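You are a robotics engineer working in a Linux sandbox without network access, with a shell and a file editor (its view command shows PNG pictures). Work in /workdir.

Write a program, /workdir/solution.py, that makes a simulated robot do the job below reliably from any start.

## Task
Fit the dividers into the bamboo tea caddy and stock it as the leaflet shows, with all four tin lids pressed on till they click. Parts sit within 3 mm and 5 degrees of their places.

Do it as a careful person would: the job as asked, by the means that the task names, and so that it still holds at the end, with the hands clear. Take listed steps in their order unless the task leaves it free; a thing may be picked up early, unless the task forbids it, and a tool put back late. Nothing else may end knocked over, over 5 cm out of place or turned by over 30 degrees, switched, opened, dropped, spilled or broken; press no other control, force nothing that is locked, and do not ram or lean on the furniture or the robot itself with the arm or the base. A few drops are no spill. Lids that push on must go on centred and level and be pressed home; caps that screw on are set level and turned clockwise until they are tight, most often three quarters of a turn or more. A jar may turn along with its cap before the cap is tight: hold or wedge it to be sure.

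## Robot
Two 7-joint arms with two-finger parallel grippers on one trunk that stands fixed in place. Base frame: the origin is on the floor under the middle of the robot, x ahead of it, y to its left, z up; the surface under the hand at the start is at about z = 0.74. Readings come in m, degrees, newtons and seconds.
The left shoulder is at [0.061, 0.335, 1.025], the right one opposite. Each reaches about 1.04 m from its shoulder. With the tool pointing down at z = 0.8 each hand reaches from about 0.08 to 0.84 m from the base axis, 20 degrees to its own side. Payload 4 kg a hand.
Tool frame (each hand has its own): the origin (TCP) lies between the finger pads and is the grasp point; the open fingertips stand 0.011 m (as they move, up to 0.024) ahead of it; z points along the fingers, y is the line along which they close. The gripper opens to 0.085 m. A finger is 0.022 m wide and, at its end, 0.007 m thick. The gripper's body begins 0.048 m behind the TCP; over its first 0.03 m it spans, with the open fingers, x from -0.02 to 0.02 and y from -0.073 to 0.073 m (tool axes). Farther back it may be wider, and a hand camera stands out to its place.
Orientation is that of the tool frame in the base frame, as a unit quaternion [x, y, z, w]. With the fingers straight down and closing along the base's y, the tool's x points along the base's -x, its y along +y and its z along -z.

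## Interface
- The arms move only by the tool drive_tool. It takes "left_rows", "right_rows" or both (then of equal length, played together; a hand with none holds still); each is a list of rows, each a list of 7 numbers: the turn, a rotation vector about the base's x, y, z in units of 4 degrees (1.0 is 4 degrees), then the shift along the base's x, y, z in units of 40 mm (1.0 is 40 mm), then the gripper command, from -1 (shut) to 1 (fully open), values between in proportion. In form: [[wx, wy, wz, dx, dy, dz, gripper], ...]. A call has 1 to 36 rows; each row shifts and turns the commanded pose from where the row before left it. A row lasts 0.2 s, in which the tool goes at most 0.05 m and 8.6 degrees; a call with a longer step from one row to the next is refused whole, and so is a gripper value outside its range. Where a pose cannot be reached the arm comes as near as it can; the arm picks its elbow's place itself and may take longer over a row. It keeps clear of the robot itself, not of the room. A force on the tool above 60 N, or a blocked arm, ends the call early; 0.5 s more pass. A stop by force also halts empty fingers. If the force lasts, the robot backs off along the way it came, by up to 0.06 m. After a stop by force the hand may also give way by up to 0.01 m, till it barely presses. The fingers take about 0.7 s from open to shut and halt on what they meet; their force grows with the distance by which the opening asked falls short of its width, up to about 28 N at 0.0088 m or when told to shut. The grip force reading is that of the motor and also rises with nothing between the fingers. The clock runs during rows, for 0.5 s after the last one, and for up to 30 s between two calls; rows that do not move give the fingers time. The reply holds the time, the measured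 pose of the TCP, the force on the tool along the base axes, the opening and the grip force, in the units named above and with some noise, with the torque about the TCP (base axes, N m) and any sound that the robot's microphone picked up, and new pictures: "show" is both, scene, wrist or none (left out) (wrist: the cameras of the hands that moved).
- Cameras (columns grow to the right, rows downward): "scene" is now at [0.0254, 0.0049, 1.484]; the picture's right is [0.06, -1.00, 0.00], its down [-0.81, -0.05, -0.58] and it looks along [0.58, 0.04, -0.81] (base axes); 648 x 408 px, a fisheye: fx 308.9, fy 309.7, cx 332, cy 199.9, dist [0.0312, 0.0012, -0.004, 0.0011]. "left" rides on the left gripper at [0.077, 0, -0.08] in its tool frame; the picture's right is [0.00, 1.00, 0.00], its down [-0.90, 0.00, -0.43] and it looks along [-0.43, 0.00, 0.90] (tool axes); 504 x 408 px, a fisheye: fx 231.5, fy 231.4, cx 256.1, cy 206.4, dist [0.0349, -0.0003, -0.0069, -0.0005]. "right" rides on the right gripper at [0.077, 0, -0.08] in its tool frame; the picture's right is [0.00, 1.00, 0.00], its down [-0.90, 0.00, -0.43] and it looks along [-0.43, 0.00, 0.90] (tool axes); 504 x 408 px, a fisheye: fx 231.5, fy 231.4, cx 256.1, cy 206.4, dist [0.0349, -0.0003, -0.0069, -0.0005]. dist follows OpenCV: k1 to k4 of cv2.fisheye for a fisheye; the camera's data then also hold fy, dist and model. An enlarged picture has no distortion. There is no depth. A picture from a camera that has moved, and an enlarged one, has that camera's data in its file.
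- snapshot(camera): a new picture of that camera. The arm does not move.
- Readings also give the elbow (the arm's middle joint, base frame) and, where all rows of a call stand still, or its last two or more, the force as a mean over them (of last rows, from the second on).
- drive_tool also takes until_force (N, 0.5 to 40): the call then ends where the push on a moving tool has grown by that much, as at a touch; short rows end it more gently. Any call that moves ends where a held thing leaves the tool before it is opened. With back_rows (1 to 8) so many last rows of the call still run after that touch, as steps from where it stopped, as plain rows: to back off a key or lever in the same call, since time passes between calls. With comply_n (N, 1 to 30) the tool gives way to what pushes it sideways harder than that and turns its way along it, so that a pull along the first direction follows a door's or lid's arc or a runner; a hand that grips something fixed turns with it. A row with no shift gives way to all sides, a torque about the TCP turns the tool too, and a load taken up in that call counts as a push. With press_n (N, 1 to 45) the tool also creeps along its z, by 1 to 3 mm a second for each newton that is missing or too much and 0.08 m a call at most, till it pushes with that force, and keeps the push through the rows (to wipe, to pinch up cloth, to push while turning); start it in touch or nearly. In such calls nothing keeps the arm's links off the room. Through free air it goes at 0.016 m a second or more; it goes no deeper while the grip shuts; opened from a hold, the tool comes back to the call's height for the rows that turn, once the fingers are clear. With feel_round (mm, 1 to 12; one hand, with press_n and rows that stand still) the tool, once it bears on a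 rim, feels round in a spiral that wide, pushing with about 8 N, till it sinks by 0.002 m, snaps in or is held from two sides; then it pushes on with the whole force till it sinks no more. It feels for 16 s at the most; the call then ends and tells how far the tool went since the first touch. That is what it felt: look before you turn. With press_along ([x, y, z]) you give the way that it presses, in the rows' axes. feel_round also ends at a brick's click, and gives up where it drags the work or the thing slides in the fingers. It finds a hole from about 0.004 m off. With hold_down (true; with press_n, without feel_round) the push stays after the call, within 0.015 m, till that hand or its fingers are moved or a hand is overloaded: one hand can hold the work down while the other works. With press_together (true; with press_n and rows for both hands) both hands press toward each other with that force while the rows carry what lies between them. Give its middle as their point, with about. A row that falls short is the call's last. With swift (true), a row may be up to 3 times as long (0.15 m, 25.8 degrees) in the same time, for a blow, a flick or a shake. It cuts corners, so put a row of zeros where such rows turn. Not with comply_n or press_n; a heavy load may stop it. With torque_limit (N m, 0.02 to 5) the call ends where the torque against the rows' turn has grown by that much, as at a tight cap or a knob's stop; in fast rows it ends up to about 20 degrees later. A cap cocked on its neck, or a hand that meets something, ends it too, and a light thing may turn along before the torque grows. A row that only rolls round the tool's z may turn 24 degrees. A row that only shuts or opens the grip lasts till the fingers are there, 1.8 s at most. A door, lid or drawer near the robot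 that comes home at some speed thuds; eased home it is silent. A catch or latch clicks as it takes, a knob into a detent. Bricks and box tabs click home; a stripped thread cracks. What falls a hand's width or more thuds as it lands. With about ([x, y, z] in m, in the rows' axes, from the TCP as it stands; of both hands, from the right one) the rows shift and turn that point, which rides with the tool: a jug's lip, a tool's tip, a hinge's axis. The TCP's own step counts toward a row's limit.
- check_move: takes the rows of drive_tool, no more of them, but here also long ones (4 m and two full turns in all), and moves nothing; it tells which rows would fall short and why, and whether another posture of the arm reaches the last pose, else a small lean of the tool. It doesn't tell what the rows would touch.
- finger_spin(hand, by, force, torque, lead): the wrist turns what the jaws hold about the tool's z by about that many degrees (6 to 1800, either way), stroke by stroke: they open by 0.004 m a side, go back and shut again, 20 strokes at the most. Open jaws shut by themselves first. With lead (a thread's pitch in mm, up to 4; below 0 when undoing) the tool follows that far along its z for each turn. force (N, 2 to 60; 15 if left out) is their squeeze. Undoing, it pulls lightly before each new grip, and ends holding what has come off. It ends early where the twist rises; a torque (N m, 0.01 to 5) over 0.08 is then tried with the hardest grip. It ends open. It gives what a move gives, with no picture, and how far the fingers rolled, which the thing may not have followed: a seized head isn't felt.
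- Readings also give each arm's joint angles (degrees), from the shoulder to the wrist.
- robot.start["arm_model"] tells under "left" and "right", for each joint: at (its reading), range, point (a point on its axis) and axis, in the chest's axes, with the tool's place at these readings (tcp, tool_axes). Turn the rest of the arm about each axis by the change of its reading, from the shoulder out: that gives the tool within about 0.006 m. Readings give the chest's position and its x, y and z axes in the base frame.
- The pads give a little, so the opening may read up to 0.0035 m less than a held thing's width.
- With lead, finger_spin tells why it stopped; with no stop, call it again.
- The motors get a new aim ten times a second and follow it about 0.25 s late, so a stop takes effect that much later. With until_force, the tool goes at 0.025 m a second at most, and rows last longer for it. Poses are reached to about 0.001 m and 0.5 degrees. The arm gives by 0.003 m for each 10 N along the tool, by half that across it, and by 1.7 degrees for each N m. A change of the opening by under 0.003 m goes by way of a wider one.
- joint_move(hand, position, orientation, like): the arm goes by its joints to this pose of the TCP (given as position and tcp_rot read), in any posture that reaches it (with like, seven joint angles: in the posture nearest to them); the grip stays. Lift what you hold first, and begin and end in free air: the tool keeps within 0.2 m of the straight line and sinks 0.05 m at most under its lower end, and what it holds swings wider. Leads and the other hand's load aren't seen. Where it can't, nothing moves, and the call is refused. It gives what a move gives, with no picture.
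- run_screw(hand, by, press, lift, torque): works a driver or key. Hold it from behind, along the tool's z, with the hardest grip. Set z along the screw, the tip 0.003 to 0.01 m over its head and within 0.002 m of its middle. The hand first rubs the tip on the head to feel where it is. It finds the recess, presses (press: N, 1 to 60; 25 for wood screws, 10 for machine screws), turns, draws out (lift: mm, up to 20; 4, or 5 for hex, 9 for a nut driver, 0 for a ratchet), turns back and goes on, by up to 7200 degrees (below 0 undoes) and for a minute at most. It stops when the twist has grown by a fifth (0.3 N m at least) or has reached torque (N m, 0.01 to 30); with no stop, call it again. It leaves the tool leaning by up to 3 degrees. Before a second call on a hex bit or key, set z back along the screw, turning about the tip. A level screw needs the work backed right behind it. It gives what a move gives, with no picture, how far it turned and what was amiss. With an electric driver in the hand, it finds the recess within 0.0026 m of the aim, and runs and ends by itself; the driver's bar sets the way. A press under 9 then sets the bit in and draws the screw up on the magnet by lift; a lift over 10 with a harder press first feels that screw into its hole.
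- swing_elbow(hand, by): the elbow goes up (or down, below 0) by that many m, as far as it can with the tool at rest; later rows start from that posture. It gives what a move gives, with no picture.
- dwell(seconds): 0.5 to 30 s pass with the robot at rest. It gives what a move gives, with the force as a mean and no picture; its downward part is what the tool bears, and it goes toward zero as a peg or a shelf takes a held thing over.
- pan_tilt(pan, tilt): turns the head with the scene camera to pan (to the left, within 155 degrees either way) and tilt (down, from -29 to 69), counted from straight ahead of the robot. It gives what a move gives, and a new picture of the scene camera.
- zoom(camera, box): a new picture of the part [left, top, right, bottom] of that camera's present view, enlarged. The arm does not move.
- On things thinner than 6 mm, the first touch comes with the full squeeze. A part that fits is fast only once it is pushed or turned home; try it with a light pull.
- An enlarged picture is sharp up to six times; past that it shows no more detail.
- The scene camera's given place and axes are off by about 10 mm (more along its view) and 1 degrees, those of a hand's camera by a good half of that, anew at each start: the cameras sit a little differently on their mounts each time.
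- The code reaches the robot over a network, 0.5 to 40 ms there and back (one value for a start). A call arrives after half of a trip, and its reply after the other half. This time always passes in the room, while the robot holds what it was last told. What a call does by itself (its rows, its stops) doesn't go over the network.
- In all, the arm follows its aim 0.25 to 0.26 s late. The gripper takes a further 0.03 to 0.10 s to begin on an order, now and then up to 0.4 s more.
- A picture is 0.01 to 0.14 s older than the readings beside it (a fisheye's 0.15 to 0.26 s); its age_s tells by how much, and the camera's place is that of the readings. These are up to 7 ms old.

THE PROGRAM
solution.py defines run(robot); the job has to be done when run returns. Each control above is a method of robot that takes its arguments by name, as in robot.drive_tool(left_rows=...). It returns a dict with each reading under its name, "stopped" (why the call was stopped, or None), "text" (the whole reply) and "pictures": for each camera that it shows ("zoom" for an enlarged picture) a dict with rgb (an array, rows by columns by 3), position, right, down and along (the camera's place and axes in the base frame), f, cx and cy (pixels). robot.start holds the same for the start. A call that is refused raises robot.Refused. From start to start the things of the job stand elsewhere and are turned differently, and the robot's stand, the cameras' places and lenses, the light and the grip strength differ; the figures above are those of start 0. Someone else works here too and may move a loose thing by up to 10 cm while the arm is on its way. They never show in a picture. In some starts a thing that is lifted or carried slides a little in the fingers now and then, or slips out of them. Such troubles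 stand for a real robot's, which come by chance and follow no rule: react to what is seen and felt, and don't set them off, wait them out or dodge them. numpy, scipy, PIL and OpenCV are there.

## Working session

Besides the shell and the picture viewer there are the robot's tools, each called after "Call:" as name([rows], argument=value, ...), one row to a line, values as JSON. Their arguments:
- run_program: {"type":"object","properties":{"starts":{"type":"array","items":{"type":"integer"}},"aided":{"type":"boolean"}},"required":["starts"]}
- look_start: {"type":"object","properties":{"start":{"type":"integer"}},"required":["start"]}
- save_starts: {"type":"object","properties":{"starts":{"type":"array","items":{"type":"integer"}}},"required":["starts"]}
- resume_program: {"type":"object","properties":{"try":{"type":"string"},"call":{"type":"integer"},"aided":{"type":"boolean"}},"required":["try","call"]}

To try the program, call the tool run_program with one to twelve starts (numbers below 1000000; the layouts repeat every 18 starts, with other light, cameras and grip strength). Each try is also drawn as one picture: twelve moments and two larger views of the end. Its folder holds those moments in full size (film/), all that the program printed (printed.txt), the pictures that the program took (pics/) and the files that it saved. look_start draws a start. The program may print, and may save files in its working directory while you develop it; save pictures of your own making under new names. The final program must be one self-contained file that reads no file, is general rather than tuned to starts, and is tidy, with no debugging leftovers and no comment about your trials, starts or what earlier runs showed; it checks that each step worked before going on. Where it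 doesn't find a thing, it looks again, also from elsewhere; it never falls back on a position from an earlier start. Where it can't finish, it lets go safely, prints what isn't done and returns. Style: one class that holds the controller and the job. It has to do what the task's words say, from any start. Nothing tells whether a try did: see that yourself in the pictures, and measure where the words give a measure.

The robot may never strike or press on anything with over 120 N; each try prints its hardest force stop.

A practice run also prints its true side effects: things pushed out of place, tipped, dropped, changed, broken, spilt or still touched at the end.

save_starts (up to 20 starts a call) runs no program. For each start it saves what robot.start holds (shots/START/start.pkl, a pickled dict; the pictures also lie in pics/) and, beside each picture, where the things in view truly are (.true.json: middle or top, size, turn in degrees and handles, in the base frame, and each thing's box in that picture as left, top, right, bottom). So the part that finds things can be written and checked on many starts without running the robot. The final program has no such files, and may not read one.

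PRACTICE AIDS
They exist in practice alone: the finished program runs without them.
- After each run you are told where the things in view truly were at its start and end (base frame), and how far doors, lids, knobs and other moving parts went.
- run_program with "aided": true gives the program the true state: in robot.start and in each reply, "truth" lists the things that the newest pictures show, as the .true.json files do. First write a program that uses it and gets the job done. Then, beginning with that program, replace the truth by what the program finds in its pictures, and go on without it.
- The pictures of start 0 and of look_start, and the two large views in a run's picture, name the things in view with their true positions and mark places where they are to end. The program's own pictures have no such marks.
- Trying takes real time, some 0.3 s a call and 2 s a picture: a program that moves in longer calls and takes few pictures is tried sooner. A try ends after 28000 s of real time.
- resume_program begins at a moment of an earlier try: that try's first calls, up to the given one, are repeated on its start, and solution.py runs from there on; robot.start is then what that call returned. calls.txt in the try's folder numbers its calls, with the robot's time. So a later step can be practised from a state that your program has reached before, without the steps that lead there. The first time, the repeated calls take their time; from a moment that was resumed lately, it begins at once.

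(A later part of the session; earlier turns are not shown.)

```bash
cd /workdir; sed -n 1,420p main.py
```

```text
"""Fits the dividers into the bamboo tea caddy and stocks it as the leaflet shows.

Lengths are in metres and angles in degrees. A thing's frame lies in the middle of its
underside. A hand's frame lies at the TCP, with x toward its camera and z toward the wrist.
A station is a pose of the hand, written as [x, y, z, heading, lean, roll].
"""
from contextlib import suppress
from functools import lru_cache
from types import SimpleNamespace as NS

import cv2
import numpy as np
from scipy.ndimage import gaussian_filter1d
from scipy.optimize import least_squares
from scipy.spatial.transform import Rotation

EX, EY, UP = np.eye(3)
LIFT = np.eye(6)[2]
HALF_TURN = np.diag([-1., -1., 1., 1.])


# ---------------------------------------------------------------- frames

def frame(position=(0, 0, 0), yaw=0., pitch=0., roll=0.):
    (cy, cp, cr), (sy, sp, sr) = (f(np.radians([yaw, pitch, roll])) for f in (np.cos, np.sin))
    x, y, z = position
    return np.array([[cy * cp, cy * sp * sr - sy * cr, cy * sp * cr + sy * sr, x],
                     [sy * cp, sy * sp * sr + cy * cr, sy * sp * cr - cy * sr, y],
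                     [-sp, cp * sr, cp * cr, z], [0, 0, 0, 1]])


def nudge(step):
    """The frame for a small step: three shifts in millimetres, then a rotation vector."""
    F = frame(np.asarray(step[:3]) / 1000)
    F[:3, :3] = Rotation.from_rotvec(step[3:], degrees=True).as_matrix()
    return F


def inverse(F):
    return np.linalg.inv(F)


def apply(F, points):
    return np.asarray(points) @ F[:3, :3].T + F[:3, 3]


def yaw_of(F):
    return np.degrees(np.arctan2(F[1, 0], F[0, 0]))


def apart(F, G):
    """The level distance between two frames."""
    return np.hypot(*(F - G)[:2, 3])


def wrap(angle, period=360):
    return (angle + period / 2) % period - period / 2


def hand_frame(station):
    return frame(station[:3], station[3], -station[4], station[5])


# ---------------------------------------------------------------- shapes
# A wire is an array of edge points, each with its place, its direction and two face normals.
# A point shows as an edge where exactly one of its two faces is turned toward the camera.

def edges(points, along, face=UP, other=-UP):
    return np.stack(np.broadcast_arrays(points, along, face, other), 1).astype(float)


def line(a, b, face=UP, other=-UP, step=.003):
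    a, b = np.array(a, float), np.array(b, float)
    length = np.linalg.norm(b - a)
    n = max(1, round(length / step))
    return edges(a + np.outer((np.arange(n) + .5) / n, b - a), (b - a) / length, face, other)


def rectangle(hx, hy, z, face=None, step=.003):
    """With a face (1 up, -1 down, 0 hidden) it is where that face meets upright walls; without, it always shows."""
    corners = np.array([[hx, -hy, z], [hx, hy, z], [-hx, hy, z], [-hx, -hy, z]])
    return np.vstack([line(a, b, *((UP, -UP) if face is None else (out, face * UP)), step)
                      for a, b, out in zip(corners, np.roll(corners, -1, 0), (EX, EY, -EX, -EY))])


def circle(r, z, face=None, x=0., n=60):
    angle = np.arange(n) * 2 * np.pi / n
    out = np.c_[np.cos(angle), np.sin(angle), np.zeros(n)]
    return edges(out * r + [x, 0, z], np.cross(UP, out), *((UP, -UP) if face is None else (out, face * UP)))


def patch(inner, outer, z, x=0.):
    return np.vstack([circle(r, z, x=x, n=16) for r in np.linspace(inner, outer, 3)])


def strip(x0, x1, hy, z):
    return np.vstack([line([x0, y, z], [x1, y, z]) for y in np.linspace(-hy, hy, 5)])


def posts(hx, hy, top, step):
    return np.vstack([line([a * hx, b * hy, 0], [a * hx, b * hy, top], a * EX, b * EY, step)
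                      for a in (1, -1) for b in (1, -1)])


def flanks(r, bottom, top, step=.005):
    out = circle(1, 0, n=72)[:, 0]
    return np.vstack([line(r * (a + b) / 2 + bottom * UP, r * (a + b) / 2 + top * UP, a, b, step)
                      for a, b in zip(out, np.roll(out, 1, 0))])


def box(hx, hy, top):
    return np.vstack([rectangle(hx, hy, top, 1), rectangle(hx, hy, 0, -1), posts(hx, hy, top, .003)])


def can(r, bottom, top):
    return np.vstack([circle(r, top, 1), circle(r, bottom, -1), flanks(r, bottom, top, .003)])


def placed(wire, F):
    return np.concatenate([apply(F, wire[:, :1]), wire[:, 1:] @ F[:3, :3].T], 1)


def block(x, y, z, radius=0.):
    """A solid from its three spans; the radius rounds its upright edges."""
    lo, hi = np.sort([x, y, z]).T
    return NS(middle=(lo + hi) / 2, half=(hi - lo) / 2, radius=radius)


def drum(r, bottom, top, x=0.):
    return block((x - r, x + r), (-r, r), (bottom, top), r)


def skin(solid, step):
    """Points all over the surface of a solid."""
    axes = [np.linspace(-h, h, int(np.ceil(2 * h / step)) + 1) for h in solid.half]
    points = np.stack(np.meshgrid(*axes), -1).reshape(-1, 3)
    points = points[np.isclose(abs(points), solid.half).any(1)]
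    if solid.radius:
        points[:, :2] *= solid.radius / np.maximum(np.linalg.norm(points[:, :2], axis=1, keepdims=True), solid.radius)
    return points + solid.middle


def distance(points, F, solid):
    """How far each point lies outside a solid of a thing at F."""
    q = abs(apply(inverse(F), points) - solid.middle) - solid.half + [solid.radius, solid.radius, 0]
    side = np.hypot(*np.maximum(q[:, :2], 0).T) + np.minimum(q[:, :2].max(1), 0) - solid.radius
    return np.hypot(np.maximum(side, 0), np.maximum(q[:, 2], 0)) + np.minimum(np.maximum(side, q[:, 2]), 0)


def crowding(points, solids, daring=0):
    """A cost that grows as the points come near the solids; infinite where they would touch, or, if daring, nudge."""
    cost = 0.
    for F, solid in solids:
        near = points[(abs(points - apply(F, solid.middle)) < abs(F[:3, :3]) @ solid.half + .012).all(1)]
        gap = distance(near, F, solid).min() if len(near) else 1.
        if gap < .002 * (1 - daring):
            return np.inf
        cost += 3 * max(1 - gap / .012, 0) ** 2
    return cost


# ---------------------------------------------------------------- the robot

SHOULDER = {'left': np.array([.06, .33, 1.025]), 'right': np.array([.06, -.33, 1.025])}
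OTHER, SIDE = {'left': 'right', 'right': 'left'}, {'left': 1, 'right': -1}
UPPER_ARM, FOREARM, HAND = .4208, .3143, .3095
REACH = .722                 # shoulder to wrist, a little short of the straight arm
POSTURE = [-50, 15, 0, 90, 0, 75, 0]
OPEN = .085
TOOL = np.diag([1., -1., -1., 1.])
HAND_BODY = [block((-.02, .02), (-.073, .073), (.05, .095)), drum(.0375, .09, .13), drum(.048, .13, .31),
             block((-.056, -.03), (-.018, .018), (.078, .125)), block((.03, .098), (-.018, .018), (.076, .12)),
             block((0, .08), (-.045, .045), (.13, .17))]


def fingertip(gap):
    """How far the fingertips stand ahead of the TCP."""
    return np.sqrt(.0575 ** 2 - (gap / 2 - .0057) ** 2) - .033


def fingers(gap):
    """The solids of both fingers at an opening."""
    tip, inner = -fingertip(gap), gap / 2
    return [block((-x, x), (side * y0, side * y1), (z0, z1)) for side in (1, -1) for x, y0, y1, z0, z1 in (
        (.011, inner, inner + .008, tip, tip + .04), (.011, inner, inner + .014, tip + .006, tip + .045),
        (.018, inner, inner + .033, tip + .042, tip + .065), (.02, 0, inner + .033, .049, .09))]


@lru_cache
def hand_skin(*gaps):
    return np.vstack([skin(s, .008) for gap in gaps for s in fingers(gap)] + [skin(s, .016) for s in HAND_BODY])


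def wrist_of(station):
    return apply(hand_frame(station), HAND * UP)


def bearing(hand, point):
    x, y, _ = point - SHOULDER[hand]
    return np.degrees(np.arctan2(y, x))


def station_of(hand, F):
    ahead = bearing(hand, apply(F, HAND * UP))
    lean, roll = np.degrees([np.arcsin(np.clip(F[2, 0], -1, 1)), np.arctan2(F[2, 1], F[2, 2])])
    return np.array([*F[:3, 3], ahead + wrap(yaw_of(F) - ahead), lean, roll])


def within_reach(hand, station):
    """The station, drawn in level toward the shoulder as far as the arm needs."""
    arm = wrist_of(station) - SHOULDER[hand]
    excess = 1 - np.sqrt(REACH ** 2 - arm[2] ** 2) / np.hypot(*arm[:2])
    return station - np.r_[arm[:2] * max(excess, 0), 0, 0, 0, 0]


def strain(hand, station):
    """How near a station is to the limits of the arm; infinite beyond them. The hand has to droop from the forearm."""
    wrist = wrist_of(station)
    arm = wrist - SHOULDER[hand]
    length, twist = np.linalg.norm(arm), abs(station[3] - bearing(hand, wrist))
    if not .28 < length < REACH + 1e-6 or twist > 150 or wrist[0] < .22:
        return np.inf
    bend = np.arccos((FOREARM ** 2 + length ** 2 - UPPER_ARM ** 2) / (2 * FOREARM * length))
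    forearm = frame(yaw=bearing(hand, wrist), pitch=np.degrees(bend - np.arcsin(arm[2] / length)))
    back, _, droop = np.degrees(np.arcsin(hand_frame(station)[:3, 2] @ forearm[:3, :3] * (1 - 1e-9)))
    if back > 20 or droop < 8:
        return np.inf
    return (twist / 150) ** 4 + max(length - .69, .38 - length, 0) / .04 + max(25 - droop, 0) / 10


def column(hand, station, top):
    """The way up from a station to a height: straight while the arm reaches, then drawn in."""
    heights = np.linspace(station[2], max(top, station[2]), int(max(top - station[2], 0) / .012) + 2)
    return [within_reach(hand, np.r_[station[:2], z, station[3:]]) for z in heights]


def blend(a, b, t, pull=0.):
    """A station between two others. The wrist goes straight, or in a bow pulled toward the robot."""
    station = a + t * (b - a)
    station[:2] += (wrist_of(a) + t * (wrist_of(b) - wrist_of(a)) - wrist_of(station))[:2]
    station[0] -= pull * np.sin(np.pi * t)
    return station


def paced(way, step, eased=False):
    """Stations along a way, one for each row, at most a step apart."""
    way = np.array(way)
    moves = np.diff(way, axis=0)
    turns = np.hypot(moves[:, 3], moves[:, 4]) + abs(moves[:, 5])
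    rows = np.maximum(np.linalg.norm(moves[:, :3], axis=1) / step, turns / 8)
    done = np.r_[0, np.cumsum(rows + 1e-9)]
    count = int(done[-1] * 1.34) + 2 if eased else int(done[-1]) + 1
    t = np.arange(1, count + 1) / count
    if eased:
        t = np.where(t < .25, 8 / 3 * t ** 2, np.where(t > .75, 1 - 8 / 3 * (1 - t) ** 2, 4 / 3 * t - 1 / 6))
    return list(np.stack([np.interp(t * done[-1], done, values) for values in way.T], 1))


# ---------------------------------------------------------------- the things
# A colour is (hue, hue tolerance, least and most saturation, least and most brightness).
# A cue is (wire, colour, sign): a level wire that lies on an edge (no colour), on that colour, or off it.

TABLE = .74
RIM, FLOOR, PITCH, RING, LID_SEAT = .044, .008, .069, .174, .0565
BROWN, WALNUT, POWDER = (23, 12, .25, .7, .2, .68), (20, 14, .28, 1, 0, .62), (15, 14, .2, .65, .1, .5)
WHITE, STEEL, MIRROR = (0, 180, 0, .18, .72, 1), (0, 180, 0, .16, .3, 1), (0, 180, 0, .45, .1, 1)
STICKS, BAMBOO, SHADE = (40, 8, .27, .7, .1, .9), (37, 13, .35, .85, .4, 1), (0, 180, 0, 1, 0, .45)
SUGAR, CREAM, STRAW = (0, 180, 0, .2, .65, 1), (45, 40, 0, .33, .65, 1), (45, 11, .25, .7, .3, 1)
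CANTS = 0, 15, -15, 30, -30


def cue(wire, colour=None, sign=1):
    return NS(wire=wire, colour=colour, sign=sign)


def part(family, turn, height, width, depth, solids, cues, wire, **traits):
    """A kind of part, which looks the same after its turn (0: round).

    The fingers close across its width and reach down its sides by the depth.
    """
    usual = dict(play=False,                   # whether its place in the caddy leaves it free to be off centre
                 squeeze=.01,                  # by how much the fingers are asked to close on it
                 rooms=(.02, .012, .006),      # by how much they open beyond its width, the safest first
                 offsets=(0,),                 # where along its x it may be gripped
                 leans=range(0, 61, 10),       # how the hand may tilt about the line on which the fingers close
                 cants=(0,),                   # and across that line
                 pitches=(), rolls=(),         # by how much it may be propped up after a fall, either way
                 marks=())                     # cues that tell its two ends apart
    kind = NS(family=family, turn=turn, height=height, width=width, depth=depth, solids=solids, cues=cues, wire=wire,
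              fallen=[], leeway=np.array([3, 3, 8, 8, 8, 4 * bool(turn)]), **{**usual, **traits})
    kind.upright, kind.rest = kind, np.eye(4)
    kind.slants, half = [np.eye(4)], solids[0].half[:2]
    for tilt in [(pitch, 0) for pitch in kind.pitches] + [(0, roll) for roll in kind.rolls]:
        pivot, rise = max(height - half[0], 0) * UP, half @ np.sin(np.radians(tilt)) * UP
        kind.slants += [frame(pivot + rise, 0, *side * np.array(tilt)) @ frame(-pivot) for side in (1, -1)]
    return kind


def may_lie(kind, rest, height, width, depth, turn=360, **traits):
    """Adds a way in which a part lies after a fall. The rest is its usual frame in the frame of the lying part."""
    points = apply(rest, np.vstack([skin(s, .004) for s in kind.solids]))
    bounds = block(*zip(points.min(0), points.max(0)))
    lying = part(kind.family, turn, height, width, depth, [bounds], squeeze=kind.squeeze, **traits)
    lying.upright, lying.rest = kind, rest
    if turn and not kind.turn:        # a round thing on its side looks the same however it has rolled
        lying.leeway[3] = 0
    kind.fallen.append(lying)
    return kind


def tin(body, powder):
    rim, rest = np.vstack([circle(.0285, .062), circle(.0255, .062)]), frame([-.031, 0, .0285], pitch=90)
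    kind = part('tin', 0, .062, .057, .015, [drum(.0285, 0, .062)], play=True, pitches=[13], rolls=[13],
                cues=[cue(rim), cue(circle(.027, .062), body), cue(patch(.004, .014, .052), powder)],
                wire=np.vstack([rim, circle(.0285, 0, 0), flanks(.0285, 0, .062)]))
    bottom, body_wire = patch(.004, .02, .062), can(.0285, 0, .062)
    may_lie(kind, frame([0, 0, .062], pitch=180), .062, .057, .015, turn=0, leans=(30, 40, 50),
            wire=can(.0277, 0, .062),        # the bottom's edge is rounded
            cues=[cue(circle(.0277, .062)), cue(bottom, body), cue(bottom, powder, -1)])
    end, lettering = placed(patch(.002, .01, .058), rest), strip(.016, .025, .016, .055)
    return may_lie(kind, rest, .057, .057, .04, offsets=(0, -.015), cants=CANTS, wire=placed(body_wire, rest),
                   cues=[cue(rectangle(.031, .0285, .0285)), cue(strip(-.025, .025, .014, .054), body),
                         cue(rectangle(.045, .04, .0285), body, -1)],
                   marks=[cue(end, powder), cue(placed(end, HALF_TURN), powder, -1),
                          cue(lettering, body, -1), cue(placed(lettering, HALF_TURN), body)])


def packet(colour):
    half, height = .0274, .115
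    top, side = rectangle(half, half, height), 2 * half
    kind = part('packet', 90, height, .056, .028, [block((-.028, .028), (-.028, .028), (0, height))],
                squeeze=.007, play=True, pitches=[10], rolls=[10],
                cues=[cue(top), cue(patch(.008, .024, height), colour)],
                wire=np.vstack([top, rectangle(half, half, 0, 0), posts(half, half, height, .005)]))
    return may_lie(kind, frame([-height / 2, 0, half], pitch=90), side, .056, .032, offsets=(0, -.025, -.045),
                   cants=CANTS[:3], pitches=[20], rolls=[20], wire=box(height / 2, half, side),
                   cues=[cue(rectangle(height / 2, half, side)), cue(rectangle(.054, .024, side), colour)],
                   marks=[cue(circle(.0165, side, x=-.0105), colour, -1), cue(strip(.012, .019, .015, side), colour)])


def divider(half, offsets, slots, slots_up):
    def along(x0, x1, z=.044):
        return line([x0, 0, z], [x1, 0, z])

    top = rectangle(half, .0025, .044)
    cues = [cue(top), cue(along(-half, half), BROWN), cue(along(-half, half, .02), WALNUT)]
    cues += [cue(along(side * x, side * (x + .012)), WALNUT, sign)
             for side in (1, -1) for x, sign in ((half - .014, 1), (half + .004, -1))]
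    notches = [x + d for x in slots for d in (-.004, .004) if slots_up and x]
    ends = [line([x, -.0012, .044], [x, .0012, .044], step=.0004) for x in (half, -half, *notches)]
    kind = part('divider', 180, .044, .005, .022, [block((-half, half), (-.0025, .0025), (0, .044))],
                offsets=offsets, pitches=[33], cues=cues,
                wire=np.vstack([top, rectangle(half, .0025, 0, 0), posts(half, .0025, .044, .0015), *ends]))
    slot_sides = [line([x + d, 0, .005], [x + d, .02 if slots_up else -.02, .005], step=.0008)
                  for x in slots for d in (-.0028, .0028)]
    return may_lie(kind, frame([0, -.022, .0025], roll=-90), .005, .044, .0045, rolls=[25, 50],
                   rooms=(.008, .004), offsets=[s * x for s in (1, -1) for x in np.arange(.045, half - .01, .014)],
                   wire=np.vstack([box(half, .022, .005), *slot_sides]),
                   cues=[cue(rectangle(half, .022, .005)), cue(rectangle(half - .005, .016, .005), WALNUT),
                         cue(rectangle(half + .007, .03, .005), WALNUT, -1)])


def lid(family='lid', z=0.):
    """A lid with its knob, at a height: on its own, or as the top of a shut tin."""
    top = circle(.0285, z + .0075)
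    return part(family, 0, z + .023, .018, .0125, [drum(.0285, 0, z + .0075), drum(.009, z + .0075, z + .023)],
                play=True, wire=np.vstack([top, flanks(.009, z + .01, z + .021, .002)]),
                cues=[cue(top), cue(circle(.009, z + .02)), cue(patch(.002, .006, z + .02), BROWN),
                      cue(patch(.018, .025, z + .0075), STEEL)])


def loose_lid():
    """A lid, which may also lie upside down, aslant on its knob."""
    rest, wire = frame([-.003, 0, .022], pitch=147), np.vstack([circle(.023, 0), circle(.028, .0055)])
    return may_lie(lid(), rest, .035, .057, .027, wire=placed(wire, rest),
                   cues=[cue(circle(.028, .017) * [.84, 1, 1]), cue(circle(.023, .022, x=-.0036) * [.84, 1, 1]),
                         cue(patch(.002, .014, .022), MIRROR)])


def pot():
    rest = frame([-.03, 0, .02], pitch=90)
    kind = part('pot', 0, .098, .04, .056, [drum(.02, 0, .06), drum(.013, .06, .098)],
                cues=[cue(circle(.0115, .097)), cue(circle(.0195, .06)), cue(patch(.003, .011, .097), STICKS),
                      cue(patch(.002, .009, .08), STICKS), cue(circle(.0165, .06), SHADE)],
                wire=np.vstack([circle(.019, .06), circle(.0115, .097, n=30), circle(.0197, 0, 0),
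                                flanks(.0197, 0, .06)]))
    wire = np.vstack([flanks(.0197, 0, .06), circle(.0197, 0, -1), circle(.0197, .06, 0),
                      flanks(.012, .064, .097, .0015), circle(.012, .097, 1, n=30)])
    sides = np.vstack([line([-.024, y, .029], [.024, y, .029]) for y in (-.017, .017)])
    return may_lie(kind, rest, .04, .04, .031, offsets=(-.006,), cants=CANTS[:3], wire=placed(wire, rest),
                   cues=[cue(rectangle(.03, .0197, .02)), cue(strip(-.024, .024, .006, .038), STEEL),
                         cue(sides, WHITE, -1), cue(strip(.036, .062, .007, .029), STRAW),
                         cue(placed(rectangle(.0185, .012, .024), frame([.0485, 0, 0])))])


def caddy():
    rim = np.vstack([rectangle(.1455, .0765, RIM, step=.004), rectangle(.1355, .0665, RIM, step=.004)])
    walls = [block((s * .1355, s * .1455), (-.0765, .0765), (0, RIM)) for s in (1, -1)]
    walls += [block((-.1455, .1455), (s * .0665, s * .0765), (0, RIM)) for s in (1, -1)]
    wood = np.vstack([rectangle(.14, .071, RIM), rectangle(.1, .03, RIM)])
    return NS(family='caddy', turn=180, wire=rim, cues=[cue(rim), cue(wood, BAMBOO)],
              ring=np.vstack([circle(.021, .023, x=RING), circle(.0257, .026, x=RING)]),
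              solids=[*walls, block((-.1355, .1355), (-.0665, .0665), (0, FLOOR)), drum(.026, 0, .026, RING)])


def leaflet():
    def across(t):
        return line([.147 * t, -.2125, .005 + .265 * t], [.147 * t, .2125, .005 + .265 * t], step=.006)

    sides = [line([0, y, .005], [.147, y, .27], step=.006) for y in (-.2125, .2125)]
    return NS(family='leaflet', turn=360, wire=np.vstack([across(0), across(1), *sides]),
              cues=[cue(across(0)), cue(across(1))] + [cue(across(t), WHITE) for t in (.3, .6, .95)],
              solids=[block((.147 * k / 8, .16), (-.215, .215), (.27 * k / 8, .27 * (k + 1) / 8)) for k in range(8)])


KINDS = {
    'caddy': caddy(), 'leaflet': leaflet(),
    'red packet': packet((0, 10, .55, 1, .4, 1)), 'green packet': packet((128, 22, .45, 1, .25, 1)),
    'yellow packet': packet((52, 12, .55, 1, .6, 1)), 'purple packet': packet((275, 22, .4, 1, .3, 1)),
    'black tin': tin((0, 180, 0, .4, 0, .3), POWDER), 'blue tin': tin((218, 16, .22, 1, .2, 1), SUGAR),
```

```bash
cd /workdir; sed -n 420,700p main.py
```

```text
    'black tin': tin((0, 180, 0, .4, 0, .3), POWDER), 'blue tin': tin((218, 16, .22, 1, .2, 1), SUGAR),
    'orange tin': tin((21, 8, .5, 1, .4, 1), POWDER), 'pink tin': tin((-8, 18, .17, .6, .5, 1), CREAM),
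    'lid': loose_lid(), 'shut tin': lid('tin', LID_SEAT), 'stirrer pot': pot(),
    'long divider': divider(.139, [0], (-PITCH, 0, PITCH), slots_up=True),
    'short divider': divider(.07, [.024, -.024, .048, -.048], [0], slots_up=False),
}

# The leaflet's steps in their order: the part, what takes it, and where. The caddy's x points at its ring.
CELLS = PITCH * np.array([-1.5, -.5, .5, 1.5])
TINS = [f'{colour} tin' for colour in ('black', 'blue', 'orange', 'pink')]
PACKETS = [f'{colour} packet' for colour in ('red', 'green', 'yellow', 'purple')]
STEPS = [('long divider', 'caddy', frame([0, 0, FLOOR])),
         *[('short divider', 'caddy', frame([x, 0, FLOOR], 90)) for x in (-PITCH, 0, PITCH)],
         *[(name, 'caddy', frame([x, -PITCH / 2, FLOOR])) for name, x in zip(TINS, CELLS)],
         *[('lid', name, frame([0, 0, LID_SEAT])) for name in TINS],
         *[(name, 'caddy', frame([x, PITCH / 2, FLOOR])) for name, x in zip(PACKETS, CELLS)],
         ('stirrer pot', 'caddy', frame([RING, 0, FLOOR]))]


def new_thing(name, F=None):
    """F is where it stands. Once it is in the caddy, place is where it sits there and goal where it belongs."""
    return NS(name=name, kind=KINDS[name], F=F, place=None, goal=None, grips=0)


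# ---------------------------------------------------------------- pictures

def project(view, points, camera=None):
    """The pixels at which points show in a view, or would with its camera in another frame."""
    F = view.F if camera is None else camera
    v = (points - F[:3, 3]) @ F[:3, :3]
    if view.dist is None:
        return v[..., :2] / np.maximum(v[..., 2:], 1e-3) * view.f + view.c
    r = np.hypot(v[..., 0], v[..., 1]) + 1e-12
    angle = np.arctan2(r, v[..., 2])
    bent = angle * np.polyval([*view.dist[::-1], 1], np.minimum(angle ** 2, 2))
    return v[..., :2] * (bent / r)[..., None] * view.f + view.c


def sample(image, pixels):
    grid = pixels.reshape(len(pixels), -1, 2).astype(np.float32)
    values = cv2.remap(image, grid, None, cv2.INTER_LINEAR, borderMode=cv2.BORDER_REPLICATE)
    return values.reshape(*pixels.shape[:-1], -1)


def visible(view, points, solids, margin):
    """Which points lie in the picture, hidden neither by the fingers nor by the solids."""
    pixels = project(view, points)
    seen = (pixels > 5).all(1) & (pixels < np.array(view.rgb.shape[1::-1]) - 6).all(1)
    if view.dist is not None:
        seen &= np.hypot(*(pixels - view.c).T) < 1.06 * view.f[0]
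    for F, solid, grow in [(*s, 0) for s in view.fingers] + [(*s, margin) for s in solids]:
        into = inverse(F)
        eye = apply(into, view.F[:3, 3])
        ray = apply(into, points[seen]) - eye + 1e-9
        a, b = ((solid.middle + s * (solid.half + grow) - eye) / ray for s in (1, -1))
        enter, leave = np.minimum(a, b).max(1), np.maximum(a, b).min(1)
        seen[seen] = (enter > leave) | (enter > 1) | (leave < 0)
    return seen


def trace(view, wire, F, spread, solids, margin):
    """Where a wire's edges should show in a view, and how each of the six small steps shifts them."""
    points, along, face, other = placed(wire, F).swapaxes(0, 1)
    eye = view.F[:3, 3] - points
    keep = ((face * eye).sum(1) > 0) != ((other * eye).sum(1) > 0)
    facing = keep.sum()
    keep[keep] = visible(view, points[keep], solids, margin)
    if keep.sum() < 8:
        return None
    local, pixels = wire[keep, 0], project(view, points[keep])
    tangent = project(view, points[keep] + along[keep] * 1e-4) - pixels
    tangent /= np.linalg.norm(tangent, axis=1, keepdims=True) + 1e-12
    normal = tangent[:, ::-1] * [1, -1]
    shifts = [((project(view, apply(F @ nudge(step / 100), local)) - pixels) * normal).sum(1) * 100
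              for step in np.diag(spread)]
    return NS(view=view, local=local, pixels=pixels, tangent=tangent, normal=normal, shifts=np.stack(shifts, 1),
              share=len(local) / facing)


def contrast(track, reach):
    """The strength of an edge across each traced point, at every half pixel out to the reach."""
    across = np.arange(-2 * reach - 2, 2 * reach + 3)[:, None, None] / 2
    beside = np.array([[-1.5], [0], [1.5]])
    pixels = track.pixels[:, None, None] + across * track.normal[:, None, None] + beside * track.tangent[:, None, None]
    colours = sample(track.view.rgb, pixels).mean(2)
    return np.linalg.norm(colours[:, 4:] - colours[:, :-4], axis=2)


def nearest_edges(strength, guess):
    """For each point, the offset in pixels of the edge nearest to the guess, and its weight."""
    offsets = (np.arange(strength.shape[1]) - strength.shape[1] // 2) / 2
    inner = strength[:, 1:-1]
    peak = (inner >= strength[:, 2:]) & (inner > strength[:, :-2])
    i = (peak * inner * np.exp(-((offsets[1:-1] - guess[:, None]) / 2.1) ** 2)).argmax(1)
    k = np.arange(len(strength))
    a, b, c = strength[k, i], strength[k, i + 1], strength[k, i + 2]
    found = offsets[i + 1] + np.clip((a - c) / np.minimum(a - 2 * b + c, -1e-6) / 4, -.5, .5)
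    return found, peak[k, i] * b ** 2 / (b ** 2 + 150) / (1 + ((found - guess) / .6) ** 2)


def best_step(strength, shifts, reach):
    """A coarse-to-fine random search for the step that lays most points on edges."""
    random = np.random.default_rng(0)
    every = len(strength) // 400 + 1
    gain, shifts = strength[::every] / (strength[::every] + 20), shifts[::every]
    pool = np.zeros((1, 6))
    for scale, count in ((1.2, 4000), (.5, 2000), (.25, 1500), (.12, 1000), (.06, 600), (.03, 600)):
        blurred = gaussian_filter1d(gain, np.clip(scale * reach / 4, .5, 4), axis=1)
        pool = np.vstack([pool, random.choice(pool, count) + scale * random.normal(size=(count, 6)) * shifts.any(0)])
        index = np.clip(2 * (pool @ shifts.T + reach) + .5, 0, 4 * reach).astype(int)
        score = blurred[np.arange(len(gain)), index].mean(1) - .002 * (pool ** 2).sum(1)
        pool = pool[np.argsort(-score)[:25]]
    return pool[0]


def fit(wire, F, views, spread, solids=(), margin=.002):
    """Lays a wire on the edges in the views. The spread is how far off F may be, as a step of nudge."""
    spread, total = np.array(spread, float), np.zeros(6)
    for stage in range(3):
        tracks = [t for t in (trace(v, wire, F, spread, list(solids), margin) for v in views) if t]
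        if not tracks:
            return NS(F=F, quality=0., count=0, tracks=[])
        shifts = np.vstack([t.shifts for t in tracks])
        reach = 5 if stage else int(np.clip(3 * np.linalg.norm(shifts, axis=1).max(), 5, 70))
        strength = np.vstack([contrast(t, reach) for t in tracks])
        step = np.zeros(6) if stage else best_step(strength, shifts, reach)
        for _ in range(4):
            found, weight = nearest_edges(strength, shifts @ step)
            weighted = shifts.T * weight
            step = np.linalg.solve(weighted @ shifts + np.eye(6), weighted @ found - total)
        total += step
        F = F @ nudge(step * spread)
    cuts = np.cumsum([len(t.local) for t in tracks])[:-1]
    for t, offset, w in zip(tracks, np.split(found, cuts), np.split(weight, cuts)):
        t.found, t.weight = t.pixels + offset[:, None] * t.normal, w
    return NS(F=F, quality=weight.mean(), count=len(weight), tracks=tracks)


def gains_for(views):
    """The gains that undo a camera's exposure and colour cast. Floor and fingers, the dark things, are a warm grey."""
    pixels = np.vstack([v.raw[::2, ::2].reshape(-1, 3) for v in views]).astype(np.float32)
    dark = pixels[(pixels.min(1) > 15) & (pixels.max(1) < 110)]
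    return (1.06, 1, .9) / np.median(dark / dark[:, 1:2], axis=0) * 190 / np.percentile(pixels[:, 1], 85)


def develop(view, gains):
    view.rgb = np.minimum(view.raw * gains, 255).astype(np.float32)
    return view


def likeness(hsv, colour):
    """How near each pixel comes to a colour, from 0 to 1."""
    hue, tolerance, s0, s1, v0, v1 = colour
    h, s, v = np.moveaxis(hsv, -1, 0)
    off = np.maximum((abs(wrap(h - hue)) - tolerance) / 8, np.maximum.reduce([s0 - s, s - s1, v0 - v, v - v1]) / .1)
    return np.clip(1 - off, 0, 1)


def agreement(cues, F, views, solids):
    """How well the colours in the views suit the cues of a thing at F, from 0 to 1; one half if none is seen."""
    matches = []
    for c in cues:
        points, _, face, _ = placed(c.wire, F).swapaxes(0, 1)
        total, count = 0., 1e-4
        for view in views if c.colour else ():
            eye = view.F[:3, 3] - points
            seen = visible(view, points, solids, 0) & ((face * eye).sum(1) > .5 * np.linalg.norm(eye, axis=1))
            hsv = cv2.cvtColor(sample(view.rgb, project(view, points)[None]) / 255, cv2.COLOR_RGB2HSV)[0]
            total, count = total + c.sign * (likeness(hsv, c.colour) - .5) @ seen, count + seen.sum()
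        if count > 1:
            matches.append(.55 + .9 * total / count)
    return np.prod(matches) ** (1 / len(matches)) if matches else .5


def level_grid(area, z, cell):
    y, x = np.mgrid[area[1]:area[3]:cell, area[0]:area[2]:cell]
    return np.dstack([x, y, np.full_like(x, z)])


def from_above(view, grid, solids):
    """A view redrawn on a level grid: each cell's weight, its colour, and its edge as a doubled angle."""
    coarse = grid[1::3, 1::3]
    eye = view.F[:3, 3] - coarse
    weight = np.clip(eye[..., 2] / np.linalg.norm(eye, axis=2) - .3, 0, 1) ** 3
    weight[weight > 0] *= visible(view, coarse[weight > 0], solids, .006)
    rgb = sample(view.rgb, project(view, grid))
    gx, gy = cv2.Scharr(rgb, -1, 1, 0) / 16, cv2.Scharr(rgb, -1, 0, 1) / 16
    edge = np.dstack([(gx * gx - gy * gy).sum(2), 2 * (gx * gy).sum(2)])
    weight = cv2.resize(weight.astype(np.float32), grid.shape[1::-1], interpolation=cv2.INTER_NEAREST_EXACT)
    return NS(weight=weight[..., None], hsv=cv2.cvtColor(rgb / 255, cv2.COLOR_RGB2HSV),
              edge=edge / (np.linalg.norm(edge, axis=2, keepdims=True) + 600))


def evidence(cues, views, area, z, solids, cell):
    """Yields each cue with a level map of what speaks for it in all the views. What is hidden counts one half."""
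    for height in {c.wire[0, 0, 2] for c in cues}:
        level = [c for c in cues if c.wire[0, 0, 2] == height]
        grid, total, sums = level_grid(area, z + height, cell), 1e-4, [0.] * len(level)
        for view in views:
            seen = from_above(view, grid, solids)
            total = total + seen.weight
            for i, c in enumerate(level):
                match = c.sign * (likeness(seen.hsv, c.colour)[..., None] - .5) if c.colour else seen.edge
                sums[i] += seen.weight * match
        for c, summed in zip(level, sums):
            yield c, .5 + summed / total if c.colour else np.dstack([.5e-4 / total, summed / total])


def search(kind, views, area, z, solids=(), cell=.002, yaws=None, count=1):
    """The likeliest places of a kind of thing in an area, best first."""
    maps = list(evidence(kind.cues, views, area, z, list(solids), cell))
    size = max(np.hypot(*c.wire[:, 0, :2].T).max() for c in kind.cues)
    r, best, best_yaw = int(size / cell) + 2, 0., 0.
    for yaw in np.arange(0, max(kind.turn, 1), np.degrees(1.5 * cell / size)) if yaws is None else yaws:
        score = 1.
        for c, layers in maps:
            at = np.round(apply(frame(yaw=yaw), c.wire[:, 0]) / cell).astype(int) + r
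            tx, ty, _ = apply(frame(yaw=yaw), c.wire[:, 1]).T
            match = 0.
            for layer, value in zip(cv2.split(layers), (1., ty * ty - tx * tx, -2 * tx * ty)):
                kernel = np.zeros((2 * r + 1, 2 * r + 1), np.float32)
                np.add.at(kernel, (at[:, 1], at[:, 0]), value / len(at))
                match = match + cv2.filter2D(layer, -1, kernel, borderType=cv2.BORDER_CONSTANT)
            score = score * np.maximum(match, 0)
        best, best_yaw = np.maximum(best, score), np.where(score > best, yaw, best_yaw)
    places, grid = [], level_grid(area, z, cell)
    for _ in range(count):
        peak = np.unravel_index(best.argmax(), best.shape)
        places.append(NS(score=best[peak] ** (1 / len(maps)), F=frame(grid[peak], best_yaw[peak])))
        best[np.linalg.norm(grid - grid[peak], axis=2) < .025] = 0
    return places


def around(F, radius):
    x, y = F[:2, 3]
    return x - radius, y - radius, x + radius, y + radius


def overlaps(kind, F, solids, depth):
    """Whether a part at F would reach into one of the solids by more than a depth."""
    points = apply(F @ kind.rest, np.vstack([skin(s, .005) for s in kind.upright.solids]))
    return any(distance(points, G, solid).min() < -depth for G, solid in solids)


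def grasp_of(kind, lean, offset=0., cant=0.):
    """The hand's frame in the frame of a thing that it grips from above."""
    slope, middle = np.sin(np.radians(lean)), kind.height / 2
    tip = [offset + .008 * slope, 0, middle - kind.depth + .011 * abs(slope)]
    return frame(middle * UP, roll=cant) @ frame(tip, pitch=-lean) @ frame(fingertip(kind.width) * UP)


def askew(kind, F, goal):
    """How far a thing at F is turned from the nearest pose in which it looks as it does at the goal."""
    return wrap(yaw_of(F) - yaw_of(goal), kind.turn) if kind.turn else 0.


def turns_of(kind):
    """The turns about its upright axis at which a thing can be gripped."""
    return np.arange(0, 360, min(kind.turn, 180) or 15)


# ---------------------------------------------------------------- the job

class TeaCaddyJob:
    """A step that fails raises RuntimeError and is tried again; a thing that is nowhere raises LookupError."""

    CLEAR = .145              # over the table: what moves above this passes over everything but the leaflet
    RISE = .052               # straight travel that frees a part from the caddy, or the fingers from a part
    ALLOWED = .002            # a part that is farther off its place is centred again
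    BACK = .09                # how far from a part the hand that takes it over has its first look
    TABLE_AREA = (.2, -.74, 1.1, .84)

    def __init__(self, robot):
        self.robot = robot
        self.now = robot.start
        self.mount = {camera: np.eye(4) for camera in ('left', 'right', 'scene')}
        self.gap = {hand: OPEN for hand in SHOULDER}
        self.gains, self.aim, self.parked = {}, {}, set()
        self.table = TABLE
        self.daring = 0        # from 0 to 3: how steep and tight a grip may be, raised while a part cannot be gripped
        self.things, self.tried = [], []
```

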